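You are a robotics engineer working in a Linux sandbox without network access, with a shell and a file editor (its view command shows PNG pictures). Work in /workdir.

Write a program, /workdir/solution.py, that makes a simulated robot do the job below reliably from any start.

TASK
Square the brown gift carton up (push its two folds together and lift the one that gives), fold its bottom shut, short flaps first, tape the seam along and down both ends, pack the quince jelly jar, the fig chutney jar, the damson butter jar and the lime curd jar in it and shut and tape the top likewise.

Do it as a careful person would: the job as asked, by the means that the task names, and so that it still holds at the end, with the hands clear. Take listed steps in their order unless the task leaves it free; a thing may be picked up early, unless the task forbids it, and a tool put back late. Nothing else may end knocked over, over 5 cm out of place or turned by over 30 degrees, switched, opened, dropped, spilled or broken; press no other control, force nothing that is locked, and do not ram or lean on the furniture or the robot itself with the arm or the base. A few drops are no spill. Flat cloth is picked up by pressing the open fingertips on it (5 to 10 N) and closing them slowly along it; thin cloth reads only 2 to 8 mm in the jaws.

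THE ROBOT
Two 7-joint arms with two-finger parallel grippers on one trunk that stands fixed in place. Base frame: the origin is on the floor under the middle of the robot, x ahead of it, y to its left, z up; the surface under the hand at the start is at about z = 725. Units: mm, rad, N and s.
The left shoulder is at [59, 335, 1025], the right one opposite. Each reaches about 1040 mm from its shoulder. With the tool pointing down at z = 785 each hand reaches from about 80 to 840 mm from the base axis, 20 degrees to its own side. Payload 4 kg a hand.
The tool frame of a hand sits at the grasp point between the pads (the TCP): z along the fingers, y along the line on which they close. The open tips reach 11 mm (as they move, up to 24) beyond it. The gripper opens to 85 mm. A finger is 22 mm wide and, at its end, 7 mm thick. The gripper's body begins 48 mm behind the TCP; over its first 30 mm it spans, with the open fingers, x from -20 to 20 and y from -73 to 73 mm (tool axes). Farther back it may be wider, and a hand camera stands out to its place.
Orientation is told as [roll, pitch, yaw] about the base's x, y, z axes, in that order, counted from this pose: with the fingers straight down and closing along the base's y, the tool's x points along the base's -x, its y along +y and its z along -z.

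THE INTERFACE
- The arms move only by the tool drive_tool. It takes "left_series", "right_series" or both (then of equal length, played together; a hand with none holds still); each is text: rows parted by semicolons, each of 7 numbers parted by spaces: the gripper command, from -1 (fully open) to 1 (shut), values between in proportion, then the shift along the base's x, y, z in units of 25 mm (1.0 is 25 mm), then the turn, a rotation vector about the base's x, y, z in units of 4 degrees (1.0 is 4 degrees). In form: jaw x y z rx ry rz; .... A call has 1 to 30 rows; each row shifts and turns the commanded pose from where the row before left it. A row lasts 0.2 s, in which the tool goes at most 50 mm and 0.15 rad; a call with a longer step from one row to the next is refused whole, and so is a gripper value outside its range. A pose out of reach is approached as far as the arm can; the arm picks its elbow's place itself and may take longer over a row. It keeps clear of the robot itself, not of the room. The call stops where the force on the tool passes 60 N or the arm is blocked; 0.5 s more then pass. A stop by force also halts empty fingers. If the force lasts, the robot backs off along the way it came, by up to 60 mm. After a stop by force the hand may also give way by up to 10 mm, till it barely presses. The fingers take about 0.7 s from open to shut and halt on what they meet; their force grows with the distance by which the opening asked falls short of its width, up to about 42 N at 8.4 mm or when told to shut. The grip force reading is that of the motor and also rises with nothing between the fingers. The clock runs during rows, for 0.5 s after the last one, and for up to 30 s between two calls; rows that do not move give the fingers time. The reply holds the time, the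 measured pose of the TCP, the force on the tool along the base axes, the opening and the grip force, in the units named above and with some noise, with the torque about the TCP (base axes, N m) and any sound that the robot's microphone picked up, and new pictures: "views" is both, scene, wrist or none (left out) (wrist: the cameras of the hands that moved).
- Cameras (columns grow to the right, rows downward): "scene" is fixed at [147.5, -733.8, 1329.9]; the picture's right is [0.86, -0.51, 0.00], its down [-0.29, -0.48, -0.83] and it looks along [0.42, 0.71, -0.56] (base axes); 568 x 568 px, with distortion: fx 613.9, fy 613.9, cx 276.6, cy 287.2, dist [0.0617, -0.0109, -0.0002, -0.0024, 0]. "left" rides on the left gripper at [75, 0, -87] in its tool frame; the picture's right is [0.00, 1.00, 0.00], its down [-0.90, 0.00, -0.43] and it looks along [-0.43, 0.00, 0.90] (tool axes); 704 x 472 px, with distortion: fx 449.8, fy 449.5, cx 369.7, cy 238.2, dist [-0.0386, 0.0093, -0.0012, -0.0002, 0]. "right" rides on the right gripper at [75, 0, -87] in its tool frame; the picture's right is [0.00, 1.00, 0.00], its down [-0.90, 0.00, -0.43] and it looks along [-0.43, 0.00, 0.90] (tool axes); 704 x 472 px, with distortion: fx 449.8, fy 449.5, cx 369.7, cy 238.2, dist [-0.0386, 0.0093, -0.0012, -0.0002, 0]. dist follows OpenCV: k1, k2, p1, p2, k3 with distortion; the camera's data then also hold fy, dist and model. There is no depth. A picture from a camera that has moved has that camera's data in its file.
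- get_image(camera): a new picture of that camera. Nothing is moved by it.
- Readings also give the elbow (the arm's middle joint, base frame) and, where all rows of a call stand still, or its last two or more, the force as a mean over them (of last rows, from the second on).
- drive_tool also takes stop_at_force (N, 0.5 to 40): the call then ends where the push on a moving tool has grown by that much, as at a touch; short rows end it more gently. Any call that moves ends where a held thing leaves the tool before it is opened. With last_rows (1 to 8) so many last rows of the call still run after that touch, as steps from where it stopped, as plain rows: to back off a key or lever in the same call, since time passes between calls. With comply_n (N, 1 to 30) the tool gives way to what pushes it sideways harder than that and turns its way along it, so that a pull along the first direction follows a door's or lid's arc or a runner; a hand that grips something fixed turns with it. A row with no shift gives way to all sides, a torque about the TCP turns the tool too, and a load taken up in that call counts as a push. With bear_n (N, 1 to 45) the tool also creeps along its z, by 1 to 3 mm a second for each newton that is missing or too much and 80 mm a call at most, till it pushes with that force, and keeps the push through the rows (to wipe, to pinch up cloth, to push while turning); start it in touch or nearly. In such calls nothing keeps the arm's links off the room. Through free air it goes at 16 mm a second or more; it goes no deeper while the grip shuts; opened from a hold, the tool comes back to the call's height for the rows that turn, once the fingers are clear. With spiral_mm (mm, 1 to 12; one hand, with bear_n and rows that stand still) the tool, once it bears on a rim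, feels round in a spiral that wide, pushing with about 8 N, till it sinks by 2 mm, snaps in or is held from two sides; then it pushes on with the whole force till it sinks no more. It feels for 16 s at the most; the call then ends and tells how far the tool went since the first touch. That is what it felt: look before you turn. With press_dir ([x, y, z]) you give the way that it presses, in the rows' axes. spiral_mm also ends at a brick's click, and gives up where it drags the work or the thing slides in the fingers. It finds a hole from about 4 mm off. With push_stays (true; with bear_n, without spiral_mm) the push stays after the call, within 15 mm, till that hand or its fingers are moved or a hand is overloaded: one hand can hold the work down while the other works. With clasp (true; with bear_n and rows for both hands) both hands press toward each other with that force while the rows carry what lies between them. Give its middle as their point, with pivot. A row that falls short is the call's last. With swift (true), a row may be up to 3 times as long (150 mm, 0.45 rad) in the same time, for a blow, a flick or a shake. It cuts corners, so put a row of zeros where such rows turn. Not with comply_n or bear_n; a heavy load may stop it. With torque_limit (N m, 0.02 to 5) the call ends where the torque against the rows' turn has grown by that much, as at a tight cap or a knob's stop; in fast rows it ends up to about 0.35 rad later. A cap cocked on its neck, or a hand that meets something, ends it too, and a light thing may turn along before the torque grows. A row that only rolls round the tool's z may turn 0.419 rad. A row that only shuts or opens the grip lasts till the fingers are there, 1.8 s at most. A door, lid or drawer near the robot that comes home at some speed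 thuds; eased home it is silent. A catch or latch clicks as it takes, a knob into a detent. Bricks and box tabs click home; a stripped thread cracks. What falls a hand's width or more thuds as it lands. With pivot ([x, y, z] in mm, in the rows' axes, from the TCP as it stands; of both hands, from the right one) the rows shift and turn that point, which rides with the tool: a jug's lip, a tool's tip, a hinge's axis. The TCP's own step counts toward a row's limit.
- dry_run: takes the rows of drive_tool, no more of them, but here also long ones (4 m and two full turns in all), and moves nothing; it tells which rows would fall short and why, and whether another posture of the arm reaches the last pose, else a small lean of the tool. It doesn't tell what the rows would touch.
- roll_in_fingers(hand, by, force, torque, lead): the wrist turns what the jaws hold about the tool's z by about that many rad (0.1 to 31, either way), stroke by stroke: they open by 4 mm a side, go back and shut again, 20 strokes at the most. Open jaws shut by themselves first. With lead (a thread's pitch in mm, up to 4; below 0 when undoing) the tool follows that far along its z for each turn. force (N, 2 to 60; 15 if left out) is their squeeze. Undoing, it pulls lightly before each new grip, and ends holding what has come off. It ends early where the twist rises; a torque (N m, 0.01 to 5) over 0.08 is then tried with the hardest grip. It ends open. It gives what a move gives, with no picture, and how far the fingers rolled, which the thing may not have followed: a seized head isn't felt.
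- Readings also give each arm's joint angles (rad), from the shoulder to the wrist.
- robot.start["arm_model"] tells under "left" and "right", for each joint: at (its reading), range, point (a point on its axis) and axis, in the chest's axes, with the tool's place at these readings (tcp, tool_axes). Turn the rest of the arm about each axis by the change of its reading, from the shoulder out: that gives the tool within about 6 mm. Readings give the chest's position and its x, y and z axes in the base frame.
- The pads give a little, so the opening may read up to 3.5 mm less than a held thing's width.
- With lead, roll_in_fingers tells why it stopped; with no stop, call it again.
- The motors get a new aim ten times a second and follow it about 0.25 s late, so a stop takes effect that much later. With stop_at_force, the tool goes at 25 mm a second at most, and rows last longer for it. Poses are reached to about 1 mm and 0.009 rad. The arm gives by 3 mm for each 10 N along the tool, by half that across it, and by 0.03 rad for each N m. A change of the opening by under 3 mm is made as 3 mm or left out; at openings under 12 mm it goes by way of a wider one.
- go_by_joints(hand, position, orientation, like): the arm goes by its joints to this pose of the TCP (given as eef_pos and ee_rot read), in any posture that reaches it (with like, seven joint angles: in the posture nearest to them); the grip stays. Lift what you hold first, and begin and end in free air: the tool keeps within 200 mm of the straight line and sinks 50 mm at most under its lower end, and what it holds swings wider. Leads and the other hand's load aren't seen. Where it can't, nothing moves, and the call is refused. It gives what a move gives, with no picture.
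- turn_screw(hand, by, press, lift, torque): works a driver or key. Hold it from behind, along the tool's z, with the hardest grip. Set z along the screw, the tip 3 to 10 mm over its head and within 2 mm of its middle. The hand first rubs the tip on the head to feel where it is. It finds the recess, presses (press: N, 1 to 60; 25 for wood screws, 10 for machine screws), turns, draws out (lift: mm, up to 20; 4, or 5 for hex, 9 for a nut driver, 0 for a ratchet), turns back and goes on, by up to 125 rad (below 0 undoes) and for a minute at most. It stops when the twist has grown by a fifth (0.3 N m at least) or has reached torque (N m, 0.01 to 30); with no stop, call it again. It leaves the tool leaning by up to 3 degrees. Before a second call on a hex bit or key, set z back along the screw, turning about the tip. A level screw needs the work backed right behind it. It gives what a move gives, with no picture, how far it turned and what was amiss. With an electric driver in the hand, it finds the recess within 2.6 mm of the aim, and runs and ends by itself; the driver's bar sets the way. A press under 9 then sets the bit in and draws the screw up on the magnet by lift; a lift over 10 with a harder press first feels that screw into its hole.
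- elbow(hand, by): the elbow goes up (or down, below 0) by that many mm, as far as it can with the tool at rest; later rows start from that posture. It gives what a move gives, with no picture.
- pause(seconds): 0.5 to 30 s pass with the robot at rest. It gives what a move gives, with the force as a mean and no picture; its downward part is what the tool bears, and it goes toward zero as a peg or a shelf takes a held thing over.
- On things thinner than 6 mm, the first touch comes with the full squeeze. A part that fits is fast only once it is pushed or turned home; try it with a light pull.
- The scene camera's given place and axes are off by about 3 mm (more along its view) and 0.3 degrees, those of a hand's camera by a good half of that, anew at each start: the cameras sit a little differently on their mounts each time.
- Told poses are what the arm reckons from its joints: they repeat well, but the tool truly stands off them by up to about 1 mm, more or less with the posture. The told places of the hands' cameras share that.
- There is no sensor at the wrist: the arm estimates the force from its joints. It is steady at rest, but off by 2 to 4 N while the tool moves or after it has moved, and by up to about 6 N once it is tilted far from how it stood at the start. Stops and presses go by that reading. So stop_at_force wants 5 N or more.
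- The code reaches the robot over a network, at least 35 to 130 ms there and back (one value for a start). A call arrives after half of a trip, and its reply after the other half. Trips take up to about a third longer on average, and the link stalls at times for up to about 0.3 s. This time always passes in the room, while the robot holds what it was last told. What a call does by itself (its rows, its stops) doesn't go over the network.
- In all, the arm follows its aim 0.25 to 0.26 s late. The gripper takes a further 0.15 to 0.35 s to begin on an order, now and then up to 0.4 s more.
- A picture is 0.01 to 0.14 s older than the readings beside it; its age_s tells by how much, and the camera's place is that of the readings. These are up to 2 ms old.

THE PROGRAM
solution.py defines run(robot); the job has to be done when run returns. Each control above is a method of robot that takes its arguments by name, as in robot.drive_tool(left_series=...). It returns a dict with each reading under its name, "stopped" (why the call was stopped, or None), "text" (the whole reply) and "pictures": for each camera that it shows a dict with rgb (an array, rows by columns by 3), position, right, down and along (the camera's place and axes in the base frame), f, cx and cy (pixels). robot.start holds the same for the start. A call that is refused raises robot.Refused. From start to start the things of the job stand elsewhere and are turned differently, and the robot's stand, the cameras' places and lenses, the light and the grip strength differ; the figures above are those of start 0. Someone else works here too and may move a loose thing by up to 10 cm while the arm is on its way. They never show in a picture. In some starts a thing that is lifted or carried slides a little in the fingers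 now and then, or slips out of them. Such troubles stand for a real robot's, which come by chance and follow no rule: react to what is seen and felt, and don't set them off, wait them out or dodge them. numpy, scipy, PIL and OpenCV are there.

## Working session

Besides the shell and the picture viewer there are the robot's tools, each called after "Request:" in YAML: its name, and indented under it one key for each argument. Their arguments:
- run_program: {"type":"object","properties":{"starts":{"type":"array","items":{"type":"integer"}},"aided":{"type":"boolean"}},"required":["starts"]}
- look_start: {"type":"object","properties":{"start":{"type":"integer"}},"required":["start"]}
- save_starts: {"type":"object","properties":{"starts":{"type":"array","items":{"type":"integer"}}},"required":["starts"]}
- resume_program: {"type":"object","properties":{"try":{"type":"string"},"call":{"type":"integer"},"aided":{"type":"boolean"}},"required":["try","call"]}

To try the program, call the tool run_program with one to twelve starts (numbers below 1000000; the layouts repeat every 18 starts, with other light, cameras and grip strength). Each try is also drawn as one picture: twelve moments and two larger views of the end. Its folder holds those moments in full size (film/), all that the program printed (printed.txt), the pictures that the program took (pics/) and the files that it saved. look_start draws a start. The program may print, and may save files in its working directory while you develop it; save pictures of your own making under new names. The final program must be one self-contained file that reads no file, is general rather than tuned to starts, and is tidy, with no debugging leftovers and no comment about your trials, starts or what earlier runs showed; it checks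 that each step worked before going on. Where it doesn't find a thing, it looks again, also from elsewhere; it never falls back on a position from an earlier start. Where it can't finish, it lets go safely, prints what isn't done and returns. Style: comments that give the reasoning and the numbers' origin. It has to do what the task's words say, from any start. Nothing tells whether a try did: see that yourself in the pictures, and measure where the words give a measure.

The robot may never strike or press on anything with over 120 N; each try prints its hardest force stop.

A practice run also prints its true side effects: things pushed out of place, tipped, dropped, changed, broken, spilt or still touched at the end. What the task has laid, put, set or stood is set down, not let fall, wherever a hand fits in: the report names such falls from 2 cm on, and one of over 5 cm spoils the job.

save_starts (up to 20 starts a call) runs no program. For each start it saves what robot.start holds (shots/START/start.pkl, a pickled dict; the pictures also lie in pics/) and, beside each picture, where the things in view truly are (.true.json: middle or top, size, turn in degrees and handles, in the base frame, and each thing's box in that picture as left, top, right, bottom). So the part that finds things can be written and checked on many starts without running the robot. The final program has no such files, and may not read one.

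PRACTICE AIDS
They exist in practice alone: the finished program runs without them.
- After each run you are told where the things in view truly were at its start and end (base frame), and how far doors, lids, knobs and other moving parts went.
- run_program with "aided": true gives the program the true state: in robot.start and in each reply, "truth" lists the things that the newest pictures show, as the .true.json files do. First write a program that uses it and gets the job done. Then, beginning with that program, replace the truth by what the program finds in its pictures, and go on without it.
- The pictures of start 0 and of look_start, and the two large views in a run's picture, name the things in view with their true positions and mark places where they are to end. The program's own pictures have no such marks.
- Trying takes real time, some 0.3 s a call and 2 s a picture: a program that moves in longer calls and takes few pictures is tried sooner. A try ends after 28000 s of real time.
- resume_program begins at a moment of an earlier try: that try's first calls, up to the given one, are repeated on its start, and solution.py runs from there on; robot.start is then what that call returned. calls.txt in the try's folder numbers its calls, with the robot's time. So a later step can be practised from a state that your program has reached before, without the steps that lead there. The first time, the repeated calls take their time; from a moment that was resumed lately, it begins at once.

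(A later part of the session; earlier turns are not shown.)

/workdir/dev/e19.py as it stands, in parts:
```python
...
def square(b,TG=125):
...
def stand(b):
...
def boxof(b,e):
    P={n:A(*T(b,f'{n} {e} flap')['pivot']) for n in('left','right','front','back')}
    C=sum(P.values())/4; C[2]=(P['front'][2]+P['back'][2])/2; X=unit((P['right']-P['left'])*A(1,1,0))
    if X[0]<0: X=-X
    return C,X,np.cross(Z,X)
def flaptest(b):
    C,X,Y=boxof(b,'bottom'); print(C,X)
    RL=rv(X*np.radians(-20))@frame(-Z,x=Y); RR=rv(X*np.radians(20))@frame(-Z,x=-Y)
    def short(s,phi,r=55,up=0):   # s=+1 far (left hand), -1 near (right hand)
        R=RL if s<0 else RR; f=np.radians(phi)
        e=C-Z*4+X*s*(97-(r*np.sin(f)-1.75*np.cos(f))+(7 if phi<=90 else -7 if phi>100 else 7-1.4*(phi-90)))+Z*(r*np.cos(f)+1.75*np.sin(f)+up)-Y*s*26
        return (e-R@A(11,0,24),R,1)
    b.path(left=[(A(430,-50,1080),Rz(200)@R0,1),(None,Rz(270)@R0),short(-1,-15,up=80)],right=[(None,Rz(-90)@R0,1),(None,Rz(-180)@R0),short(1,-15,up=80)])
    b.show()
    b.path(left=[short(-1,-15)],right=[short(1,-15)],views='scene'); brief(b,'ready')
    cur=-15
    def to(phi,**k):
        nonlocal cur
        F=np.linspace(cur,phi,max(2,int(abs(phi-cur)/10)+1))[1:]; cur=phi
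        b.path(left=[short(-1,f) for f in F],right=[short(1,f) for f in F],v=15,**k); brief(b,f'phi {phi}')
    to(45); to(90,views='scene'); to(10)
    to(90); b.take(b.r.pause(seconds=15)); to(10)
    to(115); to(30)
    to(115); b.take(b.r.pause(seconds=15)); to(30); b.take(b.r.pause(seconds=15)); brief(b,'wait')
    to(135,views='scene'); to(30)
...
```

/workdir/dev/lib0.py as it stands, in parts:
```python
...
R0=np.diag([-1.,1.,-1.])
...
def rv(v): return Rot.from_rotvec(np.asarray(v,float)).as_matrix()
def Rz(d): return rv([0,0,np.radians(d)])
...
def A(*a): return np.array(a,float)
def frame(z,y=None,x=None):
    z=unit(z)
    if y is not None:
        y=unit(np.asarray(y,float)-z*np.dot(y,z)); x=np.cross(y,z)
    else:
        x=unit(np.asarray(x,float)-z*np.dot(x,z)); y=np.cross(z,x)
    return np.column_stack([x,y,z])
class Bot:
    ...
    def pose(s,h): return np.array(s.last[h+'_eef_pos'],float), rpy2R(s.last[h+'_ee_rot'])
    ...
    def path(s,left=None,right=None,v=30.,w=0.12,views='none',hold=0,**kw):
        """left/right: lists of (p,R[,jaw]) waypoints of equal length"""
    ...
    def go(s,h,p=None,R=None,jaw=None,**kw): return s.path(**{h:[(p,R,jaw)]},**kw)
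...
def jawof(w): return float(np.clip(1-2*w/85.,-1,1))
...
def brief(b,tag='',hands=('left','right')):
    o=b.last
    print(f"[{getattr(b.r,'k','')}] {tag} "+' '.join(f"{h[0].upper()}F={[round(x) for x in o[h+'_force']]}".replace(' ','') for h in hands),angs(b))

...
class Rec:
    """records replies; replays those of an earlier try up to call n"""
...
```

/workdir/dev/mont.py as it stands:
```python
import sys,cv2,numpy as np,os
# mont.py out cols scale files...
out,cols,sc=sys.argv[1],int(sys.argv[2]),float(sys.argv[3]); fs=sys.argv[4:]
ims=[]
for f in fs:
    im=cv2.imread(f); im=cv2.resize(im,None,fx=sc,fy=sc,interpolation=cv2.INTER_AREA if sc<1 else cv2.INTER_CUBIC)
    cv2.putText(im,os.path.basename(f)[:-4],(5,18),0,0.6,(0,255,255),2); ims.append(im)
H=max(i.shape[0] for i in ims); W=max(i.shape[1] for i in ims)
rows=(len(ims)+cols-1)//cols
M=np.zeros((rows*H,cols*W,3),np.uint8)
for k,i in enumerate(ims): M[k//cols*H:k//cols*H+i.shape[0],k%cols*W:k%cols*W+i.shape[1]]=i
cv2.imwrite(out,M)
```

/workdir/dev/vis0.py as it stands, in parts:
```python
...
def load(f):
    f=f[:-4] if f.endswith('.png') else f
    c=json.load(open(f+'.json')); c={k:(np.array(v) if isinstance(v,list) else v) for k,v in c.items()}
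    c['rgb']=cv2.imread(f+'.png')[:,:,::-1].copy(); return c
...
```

Request:
resume_program:
  try: "023_start17"
  call: 45
  aided: true

```text
start 17: the program crashed; ended at 101 s after 2 calls; force stops 0; side effects: none; picture: runs/024_start17/film.png
truly, at the start (base frame, mm): brown gift carton middle [478.0, -160.0, 727.0], turned -97.0 degrees; quince jelly jar middle [424.0, 155.0, 760.0], turned -123.0 degrees; brown gift carton inside top [436.0, -154.0, 798.0], turned -97.0 degrees; fig chutney jar middle [393.0, 75.0, 760.0], turned -114.0 degrees; damson butter jar middle [508.0, 123.0, 760.0], turned -105.0 degrees; lime curd jar middle [476.0, 42.0, 760.0], turned -96.0 degrees; yellow jar tray middle [450.0, 99.0, 731.0], turned -111.0 degrees; brown gift carton back wall middle [460.0, -298.0, 736.0], turned to 178.0 degrees (shut 90.0, open 0.0); brown gift carton left wall middle [481.0, -135.0, 733.0], turned to 2.0 degrees (shut 90.0, open 0.0); brown gift carton left top flap middle [560.0, -145.0, 733.0], turned to 0.0 degrees (shut 90.0, open 0.0); brown gift carton back top flap middle [543.0, -309.0, 736.0], turned to 0.0 degrees (shut 90.0, open 0.0); brown gift carton front top flap middle [561.0, -171.0, 727.0], turned to 0.0 degrees (shut 90.0, open 0.0); brown gift carton right wall middle [457.0, -324.0, 729.0], turned to 2.0 degrees (shut 90.0, open 0.0); brown gift carton right top flap middle [536.0, -334.0, 729.0], turned to -0.0 degrees (shut 90.0, open 0.0); brown gift carton left bottom flap middle [402.0, -124.0, 733.0], turned to 0.0 degrees (shut 90.0, open 0.0); brown gift carton back bottom flap middle [377.0, -288.0, 736.0], turned to 0.0 degrees (shut 90.0, open 0.0)
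truly, at the end (base frame, mm): brown gift carton middle [488.0, -303.0, 844.0], turned 0.0 degrees; quince jelly jar middle [424.0, 155.0, 760.0], turned -123.0 degrees; brown gift carton inside top [487.0, -232.0, 886.0], turned 0.0 degrees; fig chutney jar middle [393.0, 75.0, 760.0], turned -114.0 degrees; damson butter jar middle [508.0, 123.0, 760.0], turned -105.0 degrees; brown gift carton back bottom flap middle [503.0, -160.0, 928.0], turned to -0.8 degrees (shut 90.0, open 0.0); brown gift carton front bottom flap middle [488.0, -303.0, 928.0], turned to 0.8 degrees (shut 90.0, open 0.0); brown gift carton right bottom flap middle [596.0, -232.0, 924.0], turned to -7.0 degrees (shut 90.0, open 0.0); brown gift carton left bottom flap middle [398.0, -232.0, 924.0], turned to -0.0 degrees (shut 90.0, open 0.0); brown gift carton back wall middle [503.0, -160.0, 844.0], turned to 96.4 degrees (shut 90.0, open 0.0); brown gift carton right wall middle [592.0, -232.0, 844.0], turned to 83.6 degrees (shut 90.0, open 0.0); brown gift carton left wall middle [398.0, -232.0, 844.0], turned to 83.6 degrees (shut 90.0, open 0.0); brown gift carton back top flap middle [503.0, -160.0, 760.0], turned to -0.0 degrees (shut 90.0, open 0.0); brown gift carton front top flap middle [488.0, -302.0, 760.0], turned to 1.4 degrees (shut 90.0, open 0.0); brown gift carton right top flap middle [592.0, -232.0, 764.0], turned to -0.0 degrees (shut 90.0, open 0.0); brown gift carton left top flap middle [398.0, -232.0, 764.0], turned to -1.0 degrees (shut 90.0, open 0.0)
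truly, parts that move: brown gift carton back wall turns from 90 (shut) to 0 (open) degrees: 178 at the start, 45 to 178 on the way, 96.4 at the end; brown gift carton left wall turns from 90 (shut) to 0 (open) degrees: 2 at the start, 2 to 83.6 on the way, 83.6 at the end; brown gift carton left top flap turns from 90 (shut) to 0 (open) degrees: 0 at the start, -1 to 0 on the way, -1 at the end; brown gift carton back top flap turns from 90 (shut) to 0 (open) degrees: 0 at the start, 0 to 0 on the way, -0 at the end; brown gift carton front top flap turns from 90 (shut) to 0 (open) degrees: 0 at the start, 0 to 1.5 on the way, 1.4 at the end; brown gift carton right wall turns from 90 (shut) to 0 (open) degrees: 2 at the start, 2 to 135 on the way, 83.6 at the end; brown gift carton right top flap turns from 90 (shut) to 0 (open) degrees: -0 at the start, -0 to -0 on the way, -0 at the end; brown gift carton left bottom flap turns from 90 (shut) to 0 (open) degrees: 0 at the start, 0 to 0 on the way, -0 at the end
[45] L off LF=[2,0,-2] RF=[1,0,0] c=[488, -303, 844] yaw=0 tilt=90 LW=84 BW=96 b:-0,-7,1,-1 t:-1,-0,1,-0 
    left [398.0, -232.0, 888.0] [0.11, 0.99, 0.0] [398.0, -232.0, 924.0] -0.0
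    right [592.0, -232.0, 888.0] [-0.11, -0.99, 0.0] [596.0, -232.0, 924.0] -7.0
    front [488.0, -303.0, 892.0] [-1.0, 0.0, 0.0] [488.0, -303.0, 928.0] 0.8
    back [503.0, -160.0, 892.0] [1.0, 0.0, 0.0] [503.0, -160.0, 928.0] -0.8
[ 495.25 -231.75  892.  ] [1. 0. 0.]
   # left hand out of reach, approached as far as the arm can: row 5 (row 5: joint 4 at its end (1 is at the shoulder); short by 12.0 mm and 0.017 rad)
Traceback (most recent call last):
  File "solution.py", line 224, in run
    b=Bot(Rec(robot,'023_start17',45)); square(b); stand(b); flaptest(b)
                                                             ~~~~~~~~^^^
  File "solution.py", line 210, in flaptest
    b.path(left=[(A(520,-50,1100),Rz(200)@R0,1),(None,Rz(270)@R0),short(1,-15,up=80)],right=[(None,Rz(-90)@R0,1),(None,Rz(-180)@R0),short(-1,-15,up=80)])
    ~~~~~~^^^^^^^^^^^^^^^^^^^^^^^^^^^^^^^^^^^^^^^^^^^^^^^^^^^^^^^^^^^^^^^^^^^^^^^^^^^^^^^^^^^^^^^^^^^^^^^^^^^^^^^^^^^^^^^^^^^^^^^^^^^^^^^^^^^^^^^^^^^^^^^
  File "solution.py", line 60, in path
    if e>20: raise RuntimeError(f'{h} short by {e:.0f}')
             ^^^^^^^^^^^^^^^^^^^^^^^^^^^^^^^^^^^^^^^^^^^
RuntimeError: left short by 107
```

```bash
cd /workdir/dev; python3 - <<'E'
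s=open('e19.py').read()
s=s.replace("R=RL if s>0 else RR","R=RL if s<0 else RR").replace("+Y*s*26","-Y*s*26").replace("short(1,","short(Q,").replace("short(-1,","short(1,").replace("short(Q,","short(-1,")
s=s.replace("A(520,-50,1100)","A(430,-50,1080)")
open('e19.py','w').write(s)
E
cat lib0.py e19.py > ../solution.py
```

```text
(no output)
```

Request:
resume_program:
  try: "023_start17"
  call: 45
  aided: true

```text
start 17: the program ran to its end; ended at 174 s after 17 calls; force stops 0; side effects: none; picture: runs/025_start17/film.png
truly, at the start (base frame, mm): brown gift carton middle [478.0, -160.0, 727.0], turned -97.0 degrees; quince jelly jar middle [424.0, 155.0, 760.0], turned -123.0 degrees; brown gift carton inside top [436.0, -154.0, 798.0], turned -97.0 degrees; fig chutney jar middle [393.0, 75.0, 760.0], turned -114.0 degrees; damson butter jar middle [508.0, 123.0, 760.0], turned -105.0 degrees; lime curd jar middle [476.0, 42.0, 760.0], turned -96.0 degrees; yellow jar tray middle [450.0, 99.0, 731.0], turned -111.0 degrees; brown gift carton back wall middle [460.0, -298.0, 736.0], turned to 178.0 degrees (shut 90.0, open 0.0); brown gift carton left wall middle [481.0, -135.0, 733.0], turned to 2.0 degrees (shut 90.0, open 0.0); brown gift carton left top flap middle [560.0, -145.0, 733.0], turned to 0.0 degrees (shut 90.0, open 0.0); brown gift carton back top flap middle [543.0, -309.0, 736.0], turned to 0.0 degrees (shut 90.0, open 0.0); brown gift carton front top flap middle [561.0, -171.0, 727.0], turned to 0.0 degrees (shut 90.0, open 0.0); brown gift carton right wall middle [457.0, -324.0, 729.0], turned to 2.0 degrees (shut 90.0, open 0.0); brown gift carton right top flap middle [536.0, -334.0, 729.0], turned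 to -0.0 degrees (shut 90.0, open 0.0); brown gift carton left bottom flap middle [402.0, -124.0, 733.0], turned to 0.0 degrees (shut 90.0, open 0.0); brown gift carton back bottom flap middle [377.0, -288.0, 736.0], turned to 0.0 degrees (shut 90.0, open 0.0)
truly, at the end (base frame, mm): brown gift carton middle [486.0, -304.0, 844.0], turned -6.0 degrees; quince jelly jar middle [424.0, 155.0, 760.0], turned -123.0 degrees; brown gift carton inside top [494.0, -232.0, 886.0], turned -6.0 degrees; fig chutney jar middle [393.0, 75.0, 760.0], turned -114.0 degrees; damson butter jar middle [508.0, 123.0, 760.0], turned -105.0 degrees; lime curd jar middle [476.0, 42.0, 760.0], turned -96.0 degrees; brown gift carton right bottom flap middle [558.0, -239.0, 898.0], turned to 73.5 degrees (shut 90.0, open 0.0); brown gift carton left bottom flap middle [433.0, -226.0, 899.0], turned to 71.9 degrees (shut 90.0, open 0.0); brown gift carton front bottom flap middle [485.0, -304.0, 928.0], turned to -1.2 degrees (shut 90.0, open 0.0); brown gift carton back bottom flap middle [505.0, -159.0, 928.0], turned to -3.7 degrees (shut 90.0, open 0.0); brown gift carton right wall middle [592.0, -243.0, 844.0], turned to 88.5 degrees (shut 90.0, open 0.0); brown gift carton left wall middle [399.0, -222.0, 844.0], turned to 88.5 degrees (shut 90.0, open 0.0); brown gift carton back wall middle [505.0, -161.0, 844.0], turned to 91.5 degrees (shut 90.0, open 0.0); brown gift carton right top flap middle [592.0, -243.0, 764.0], turned to -0.0 degrees (shut 90.0, open 0.0); brown gift carton left top flap middle [398.0, -222.0, 764.0], turned to -1.0 degrees (shut 90.0, open 0.0); brown gift carton front top flap middle [486.0, -303.0, 760.0], turned to 0.3 degrees (shut 90.0, open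 0.0)
truly, parts that move: brown gift carton back wall turns from 90 (shut) to 0 (open) degrees: 178 at the start, 91.5 to 178 on the way, 91.5 at the end; brown gift carton left wall turns from 90 (shut) to 0 (open) degrees: 2 at the start, 2 to 88.5 on the way, 88.5 at the end; brown gift carton left top flap turns from 90 (shut) to 0 (open) degrees: 0 at the start, -1 to 0 on the way, -1 at the end; brown gift carton back top flap turns from 90 (shut) to 0 (open) degrees: 0 at the start, 0 to 0 on the way, -0 at the end; brown gift carton front top flap turns from 90 (shut) to 0 (open) degrees: 0 at the start, 0 to 1.4 on the way, 0.3 at the end; brown gift carton right wall turns from 90 (shut) to 0 (open) degrees: 2 at the start, 2 to 88.5 on the way, 88.5 at the end; brown gift carton right top flap turns from 90 (shut) to 0 (open) degrees: -0 at the start, -0 to -0 on the way, -0 at the end; brown gift carton left bottom flap turns from 90 (shut) to 0 (open) degrees: 0 at the start, 0 to 134.3 on the way, 71.9 at the end
[45] L off LF=[2,0,-2] RF=[1,0,0] c=[488, -303, 844] yaw=0 tilt=90 LW=84 BW=96 b:-0,-7,1,-1 t:-1,-0,1,-0 
    left [398.0, -232.0, 888.0] [0.11, 0.99, 0.0] [398.0, -232.0, 924.0] -0.0
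    right [592.0, -232.0, 888.0] [-0.11, -0.99, 0.0] [596.0, -232.0, 924.0] -7.0
    front [488.0, -303.0, 892.0] [-1.0, 0.0, 0.0] [488.0, -303.0, 928.0] 0.8
    back [503.0, -160.0, 892.0] [1.0, 0.0, 0.0] [503.0, -160.0, 928.0] -0.8
[ 495.25 -231.75  892.  ] [1. 0. 0.]
 t=102.5 left p=[374.4, -209.7, 1046.5] r=[-0.002, -0.342, -1.567] F=[0.9, 0.8, -1.0] T=[-0.02, 0.21, -0.14] w=0.0 gf=21.2 q=[1.349, 0.641, 0.806, 1.161, -0.733, 1.316, -2.154] stop=None
 t=102.5 right p=[616.6, -257.2, 1045.4] r=[0.001, -0.348, 1.569] F=[0.1, -0.3, 0.8] T=[0.07, 0.03, -0.07] w=0.0 gf=20.9 q=[-0.178, 0.637, -0.244, 1.04, -0.204, 1.475, -1.573] stop=None
[48] ready LF=[1,0,1] RF=[0,1,1] c=[488, -303, 844] yaw=0 tilt=90 LW=84 BW=96 b:-0,-7,1,-1 t:-1,-0,1,-0 
[49] phi 45 LF=[-3,-1,5] RF=[4,1,4] c=[477, -303, 844] yaw=-5 tilt=90 LW=80 BW=100 b:35,36,-4,-4 
[50] phi 90 LF=[3,0,4] RF=[0,-1,6] c=[484, -303, 844] yaw=-7 tilt=90 LW=87 BW=93 b:87,87,-1,-4 
[51] phi 10 LF=[2,0,0] RF=[0,1,1] c=[482, -303, 844] yaw=-7 tilt=90 LW=86 BW=94 b:42,43,-1,-4 
[52] phi 90 LF=[0,0,5] RF=[0,2,5] c=[483, -302, 844] yaw=-8 tilt=90 LW=87 BW=93 b:86,89,-2,-4 
[54] phi 10 LF=[1,0,-1] RF=[0,1,1] c=[481, -302, 844] yaw=-8 tilt=90 LW=87 BW=93 b:51,53,-2,-4 
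[55] phi 115 LF=[0,0,3] RF=[2,1,4] c=[482, -303, 844] yaw=-8 tilt=90 LW=87 BW=93 b:113,116,-2,-4 
[56] phi 30 LF=[2,1,0] RF=[0,1,0] c=[483, -303, 844] yaw=-8 tilt=90 LW=87 BW=93 b:57,58,-2,-4 
[57] phi 115 LF=[1,1,3] RF=[0,2,5] c=[482, -303, 844] yaw=-8 tilt=90 LW=87 BW=93 b:113,116,-2,-4 
[59] phi 30 LF=[2,1,0] RF=[-1,1,1] c=[483, -303, 844] yaw=-7 tilt=90 LW=87 BW=93 b:68,69,-2,-4 
[60] wait LF=[2,1,0] RF=[-1,1,1] c=[483, -303, 844] yaw=-7 tilt=90 LW=87 BW=93 b:68,69,-2,-4 
[61] phi 135 LF=[3,0,2] RF=[-3,1,5] c=[483, -303, 844] yaw=-7 tilt=90 LW=87 BW=93 b:134,136,-1,-4 
[62] phi 30 LF=[2,0,1] RF=[-1,2,1] c=[486, -304, 844] yaw=-6 tilt=90 LW=88 BW=92 b:72,74,-1,-4
```

```bash
cd /workdir/dev; python3 - <<'E'
s=open('e19.py').read()
s=s[:s.index("def flaptest")]+'''
def close(b,e='bottom'):
    C,X,Y=boxof(b,e); print(C,X)
    rad=np.radians
    RL=rv(X*rad(-15))@frame(-Z,x=Y); RR=rv(X*rad(22))@frame(-Z,x=-Y)
    def arc(phi,r): f=rad(phi); return r*np.sin(f)-1.75*np.cos(f), r*np.cos(f)+1.75*np.sin(f)
    def nearL(phi,up=0):
        a,h=arc(phi,54.5); e=C+X*(-97+a+42.5)+Z*(h-4+up)+Y*32
        return (e-RL@A(11,0,11),RL,-1)
    def farR(phi,up=0):
        a,h=arc(phi,50); e=C+X*(97-a+7)+Z*(h-4+up)-Y*30
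        return (e-RR@A(11,0,24),RR,1)
    b.path(left=[(A(430,-50,1080),Rz(200)@R0,-1),(None,Rz(270)@R0),nearL(-20,up=60)],right=[(None,Rz(-90)@R0,1),(None,Rz(-180)@R0),farR(-20,up=60)])
    b.path(left=[nearL(-20)],right=[farR(-20)]); brief(b,'ready')
    for FL,FR in(([0,15,30,45],[0,15,32,50]),([55,65,75,85,92],[65,80,92,96,96])):
        b.path(left=[nearL(f) for f in FL],right=[farR(f) for f in FR],v=12,views='scene'); brief(b,'short')
    C,X,Y=boxof(b,e); print(C,X)
    RR=rv(X*rad(28))@frame(-Z,x=-Y)
    def rightR(phi,up=0,x=45):
        a,h=arc(phi,55); e=C+X*x+Y*(-72+a)+Z*(h+up)
        p=e-RR@A(-11,0,24); low=(p+RR@A(11,0,24))[2]-C[2]
        if phi>55: p=p+Z*max(0,arc(phi,55-20)[1]+up-low)
        return (p,RR,1)
    p=b.cmd['right'][0]
    b.path(right=[(p-RR[:,2]*115,RR),rightR(-25,up=50),rightR(-25)],views='scene'); brief(b,'R out')
    b.path(right=[rightR(f) for f in (0,15,30,45,60,70,80,86,91)],v=12,views='scene'); brief(b,'R long')
    C,X,Y=boxof(b,e); print(C,X)
    RL2=rv(Y*rad(-10))@frame(-Z,x=-X); W=50
    def leftL(phi,up=0):
        a,h=arc(phi,72-W/2); e=C-X*55+Y*(72-a-W/2)+Z*(h+up)
        return (e-RL2@A(11,0,20),RL2,jawof(W))
    p=b.cmd['left'][0]
    b.path(left=[(p-RL[:,2]*110,RL),(p+Z*130+Y*110-X*50,Rz(180)@R0,jawof(W)),(None,Rz(90)@R0),(None,RL2)],views='scene'); brief(b,'L out')
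    b.path(left=[leftL(-70,up=90),leftL(-70,up=40)],views='scene'); brief(b,'L out')
    return
def run(robot):
    b=Bot(Rec(robot,'023_start17',45)); square(b); stand(b); close(b)
'''
open('e20.py','w').write(s)
E
cat lib0.py e20.py > ../solution.py
```

```text
(no output)
```

```bash
cd /workdir/dev; python3 - <<'E'
s=open('e20.py').read()
a=s.index("    b.path(left=[leftL(-70,up=90)"); e=s.index("def run")
s=s[:a]+'''    b.path(left=[leftL(-30,up=70),leftL(-30)]); brief(b,'L ready')
    b.path(left=[leftL(f) for f in (0,15,30,45,60,70,80,84)],v=12,views='scene'); brief(b,'L long')
    b.go('left',b.cmd['left'][0]-Z*15,stop_at_force=10); brief(b,'L press'); print(b.pose('left')[0]-leftL(90)[0])
    b.go('right',b.cmd['right'][0]-RR[:,2]*100,views='scene'); brief(b,'R off')
    b.path(right=[(A(500,-450,1050),Rz(-180)@R0),(None,Rz(-90)@R0),(None,R0)],views='both')
'''+s[e:]
open('e20.py','w').write(s)
E
cat lib0.py e20.py > ../solution.py
```

```text
(no output)
```

Request:
resume_program:
  try: "023_start17"
  call: 45
  aided: true

```text
start 17: the program crashed; ended at 128 s after 11 calls; force stops 0; side effects: pc carton left bottom is still touched; pc carton back bottom is still touched; pc carton front bottom is still touched; picture: runs/026_start17/film.png
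truly, at the start (base frame, mm): brown gift carton middle [478.0, -160.0, 727.0], turned -97.0 degrees; quince jelly jar middle [424.0, 155.0, 760.0], turned -123.0 degrees; brown gift carton inside top [436.0, -154.0, 798.0], turned -97.0 degrees; fig chutney jar middle [393.0, 75.0, 760.0], turned -114.0 degrees; damson butter jar middle [508.0, 123.0, 760.0], turned -105.0 degrees; lime curd jar middle [476.0, 42.0, 760.0], turned -96.0 degrees; yellow jar tray middle [450.0, 99.0, 731.0], turned -111.0 degrees; brown gift carton back wall middle [460.0, -298.0, 736.0], turned to 178.0 degrees (shut 90.0, open 0.0); brown gift carton left wall middle [481.0, -135.0, 733.0], turned to 2.0 degrees (shut 90.0, open 0.0); brown gift carton left top flap middle [560.0, -145.0, 733.0], turned to 0.0 degrees (shut 90.0, open 0.0); brown gift carton back top flap middle [543.0, -309.0, 736.0], turned to 0.0 degrees (shut 90.0, open 0.0); brown gift carton front top flap middle [561.0, -171.0, 727.0], turned to 0.0 degrees (shut 90.0, open 0.0); brown gift carton right wall middle [457.0, -324.0, 729.0], turned to 2.0 degrees (shut 90.0, open 0.0); brown gift carton right top flap middle [536.0, -334.0, 729.0], turned to -0.0 degrees (shut 90.0, open 0.0); brown gift carton left bottom flap middle [402.0, -124.0, 733.0], turned to 0.0 degrees (shut 90.0, open 0.0); brown gift carton back bottom flap middle [377.0, -288.0, 736.0], turned to 0.0 degrees (shut 90.0, open 0.0)
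truly, at the end (base frame, mm): brown gift carton middle [510.0, -281.0, 844.0], turned 12.0 degrees; quince jelly jar middle [424.0, 155.0, 760.0], turned -123.0 degrees; fig chutney jar middle [393.0, 75.0, 760.0], turned -114.0 degrees; damson butter jar middle [508.0, 123.0, 760.0], turned -105.0 degrees; lime curd jar middle [476.0, 42.0, 760.0], turned -96.0 degrees; brown gift carton front bottom flap middle [510.0, -279.0, 927.0], turned to 3.9 degrees (shut 90.0, open 0.0); brown gift carton back bottom flap middle [484.0, -141.0, 928.0], turned to 2.9 degrees (shut 90.0, open 0.0); brown gift carton left bottom flap middle [434.0, -224.0, 903.0], turned to 64.8 degrees (shut 90.0, open 0.0); brown gift carton right bottom flap middle [566.0, -195.0, 912.0], turned to 48.2 degrees (shut 90.0, open 0.0); brown gift carton back wall middle [484.0, -140.0, 844.0], turned to 91.4 degrees (shut 90.0, open 0.0); brown gift carton left wall middle [402.0, -230.0, 844.0], turned to 88.7 degrees (shut 90.0, open 0.0); brown gift carton right wall middle [592.0, -190.0, 844.0], turned to 88.7 degrees (shut 90.0, open 0.0); brown gift carton front top flap middle [509.0, -276.0, 760.0], turned to 7.2 degrees (shut 90.0, open 0.0); brown gift carton left top flap middle [402.0, -230.0, 764.0], turned to -1.0 degrees (shut 90.0, open 0.0); brown gift carton right top flap middle [592.0, -190.0, 764.0], turned to -0.0 degrees (shut 90.0, open 0.0); parcel leaflet middle [839.0, -294.0, 858.0], turned -72.0 degrees
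truly, parts that move: brown gift carton back wall turns from 90 (shut) to 0 (open) degrees: 178 at the start, 91.4 to 178 on the way, 91.4 at the end; brown gift carton left wall turns from 90 (shut) to 0 (open) degrees: 2 at the start, 2 to 88.7 on the way, 88.7 at the end; brown gift carton left top flap turns from 90 (shut) to 0 (open) degrees: 0 at the start, -1 to 0 on the way, -1 at the end; brown gift carton back top flap turns from 90 (shut) to 0 (open) degrees: 0 at the start, -4.5 to 5 on the way, -4.5 at the end; brown gift carton front top flap turns from 90 (shut) to 0 (open) degrees: 0 at the start, -3.2 to 7.2 on the way, 7.2 at the end; brown gift carton right wall turns from 90 (shut) to 0 (open) degrees: 2 at the start, 2 to 88.7 on the way, 88.7 at the end; brown gift carton right top flap turns from 90 (shut) to 0 (open) degrees: -0 at the start, -0 to -0 on the way, -0 at the end; brown gift carton left bottom flap turns from 90 (shut) to 0 (open) degrees: 0 at the start, 0 to 85.8 on the way, 64.8 at the end
[45] L off LF=[2,0,-2] RF=[1,0,0] c=[488, -303, 844] yaw=0 tilt=90 LW=84 BW=96 b:-0,-7,1,-1 t:-1,-0,1,-0 
    left [398.0, -232.0, 888.0] [0.11, 0.99, 0.0] [398.0, -232.0, 924.0] -0.0
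    right [592.0, -232.0, 888.0] [-0.11, -0.99, 0.0] [596.0, -232.0, 924.0] -7.0
    front [488.0, -303.0, 892.0] [-1.0, 0.0, 0.0] [488.0, -303.0, 928.0] 0.8
    back [503.0, -160.0, 892.0] [1.0, 0.0, 0.0] [503.0, -160.0, 928.0] -0.8
[ 495.25 -231.75  892.  ] [1. 0. 0.]
[48] ready LF=[0,0,0] RF=[0,0,2] c=[488, -303, 844] yaw=0 tilt=90 LW=84 BW=96 b:-0,-7,1,-1 t:-1,-0,1,-0 
[49] short LF=[-3,0,5] RF=[4,1,6] c=[475, -301, 844] yaw=-6 tilt=90 LW=78 BW=102 b:33,37,-5,-6 t:-1,-0,1,0 
[50] short LF=[1,3,6] RF=[2,-1,6] c=[482, -298, 844] yaw=-10 tilt=90 LW=87 BW=93 b:86,95,-1,-4 t:-1,-0,1,-0 
[ 498. -228.  892.] [ 0.98436347 -0.17614925  0.        ]
[51] R out LF=[1,2,6] RF=[0,2,1] c=[482, -299, 844] yaw=-10 tilt=90 LW=87 BW=93 b:85,88,-1,-4 t:-1,-0,1,-1 
[52] R long LF=[0,3,6] RF=[1,-4,5] c=[500, -259, 844] yaw=5 tilt=90 LW=87 BW=93 b:86,86,4,-4 t:-1,-0,-3,5 
[ 497.5 -187.5  892. ] [0.9969934  0.07748653 0.        ]
[54] L out LF=[0,0,0] RF=[1,0,2] c=[498, -254, 844] yaw=6 tilt=90 LW=87 BW=93 b:48,48,1,-4 t:-1,-0,-1,5 
[55] L ready LF=[2,1,1] RF=[0,1,1] c=[498, -254, 844] yaw=6 tilt=90 LW=87 BW=93 b:52,48,1,-4 t:-1,-0,-1,2 
Traceback (most recent call last):
  File "solution.py", line 242, in run
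    b=Bot(Rec(robot,'023_start17',45)); square(b); stand(b); close(b)
                                                             ~~~~~^^^
  File "solution.py", line 237, in close
    b.path(left=[leftL(f) for f in (0,15,30,45,60,70,80,84)],v=12,views='scene'); brief(b,'L long')
    ~~~~~~^^^^^^^^^^^^^^^^^^^^^^^^^^^^^^^^^^^^^^^^^^^^^^^^^^^^^^^^^^^^^^^^^^^^^^
  File "solution.py", line 60, in path
    if e>20: raise RuntimeError(f'{h} short by {e:.0f}')
             ^^^^^^^^^^^^^^^^^^^^^^^^^^^^^^^^^^^^^^^^^^^
RuntimeError: left short by 23
```

```bash
cd /workdir; cat > dev/rd.py <<'E'
import pickle,sys
def recs(t):
    L=[]
    with open(f'/workdir/runs/{t}/rec.pkl','rb') as f:
        try:
            while True: L.append(pickle.load(f))
        except EOFError: pass
    return L
if __name__=='__main__':
    L=recs(sys.argv[1])
    for k in sys.argv[2:]:
        n,a,o=L[int(k)]; print(n,{x:(y[:200] if isinstance(y,str) else y) for x,y in a.items()}); print('\n'.join(l[:200] for l in o['text'].split('\n') if not l.startswith(('truth','chest'))))
E
python3 dev/rd.py 026_start17 -1; python3 dev/rd.py 014_start17 -1 | head -20;  ls runs/026_start17/pics; python3 dev/mont.py tmp/a.png 3 0.9 $(ls runs/026_start17/pics/*scene.png | tail -6)
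```

```text
drive_tool {'views': 'scene', 'left_series': '-0.1765 0.0240 -0.3093 0.0956 0.0000 0.0000 0.0000;-0.1765 0.0240 -0.3093 0.0956 0.0000 0.0000 0.0000;-0.1765 0.0240 -0.3093 0.0956 0.0000 0.0000 0.0000;-0.1765 0.0189 -0.2437 -0.0230 0.0000 0.0000 0.'}
clock: 128.0
left_eef_pos: [448.5, -174.7, 937.3]
left_ee_rot: [0.051, -0.176, 0.106]
left_force: [-6.6, 27.9, 28.0]
left_wrist_torque: [0.85, 0.16, 0.71]
left_grip_width: 56.4
left_grip_force: 20.4
left_joint angles: [0.991, 0.852, -0.021, 0.915, 0.202, 1.347, 1.984]
left_elbow: [238.0, 68.1, 1302.1]
right_eef_pos: [546.0, -293.4, 918.7]
right_ee_rot: [-0.03, -0.461, 1.372]
right_force: [13.0, -23.3, -3.8]
right_wrist_torque: [-0.44, -0.07, -0.33]
right_grip_width: 0.0
right_grip_force: 20.5
right_joint angles: [-0.405, 0.55, -0.284, 1.695, -0.401, 0.906, -1.363]
right_elbow: [259.0, -420.9, 1384.0]
left joints allow a turn about the tool's z of: [1.222, -5.585]
drive_tool {'views': 'none', 'left_series': '1.0000 -0.0211 -0.1717 0.0675 0.0000 0.0000 0.0000;1.0000 -0.0213 -0.1733 0.0632 0.0000 0.0000 0.0000;1.0000 -0.0215 -0.1748 0.0589 0.0000 0.0000 0.0000;1.0000 -0.0216 -0.1762 0.0546 0.0000 0.0000 0.0', 'right_series': '1.0000 0.0176 0.1437 0.0591 0.0000 0.0000 0.0000;1.0000 0.0178 0.1453 0.0550 0.0000 0.0000 0.0000;1.0000 0.0180 0.1468 0.0509 0.0000 0.0000 0.0000;1.0000 0.0182 0.1481 0.0468 0.0000 0.0000 0.0000;1.00'}
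clock: 35.9
left_eef_pos: [501.5, -70.6, 933.8]
left_ee_rot: [-0.014, 0.779, 1.464]
left_force: [6.2, 29.4, 12.8]
left_mean force: [5.96, 29.54, 12.72]
left_wrist_torque: [-0.23, 0.3, -0.35]
left_grip_width: 0.0
left_grip_force: 15.9
left_joint angles: [-0.113, 0.84, -0.859, 1.602, -0.211, 0.602, 1.382]
left_elbow: [366.9, 372.8, 1309.0]
right_eef_pos: [470.8, -237.5, 871.0]
right_ee_rot: [-0.014, 0.756, -1.721]
right_force: [-5.7, -28.8, -14.2]
right_mean force: [-5.64, -28.78, -14.1]
right_wrist_torque: [-0.55, 0.15, -0.08]
right_grip_width: 0.0
right_grip_force: 16.0
right_joint angles: [-0.967, 0.944, -1.073, 1.976, 0.066, 0.593, 1.511]
right_elbow: [244.0, -613.0, 1276.1]
065_scene.json
065_scene.png
070_scene.json
070_scene.png
071_scene.json
071_scene.png
072_scene.json
072_scene.png
073_scene.json
073_scene.png
076_scene.json
076_scene.png
078_scene.json
078_scene.png
```

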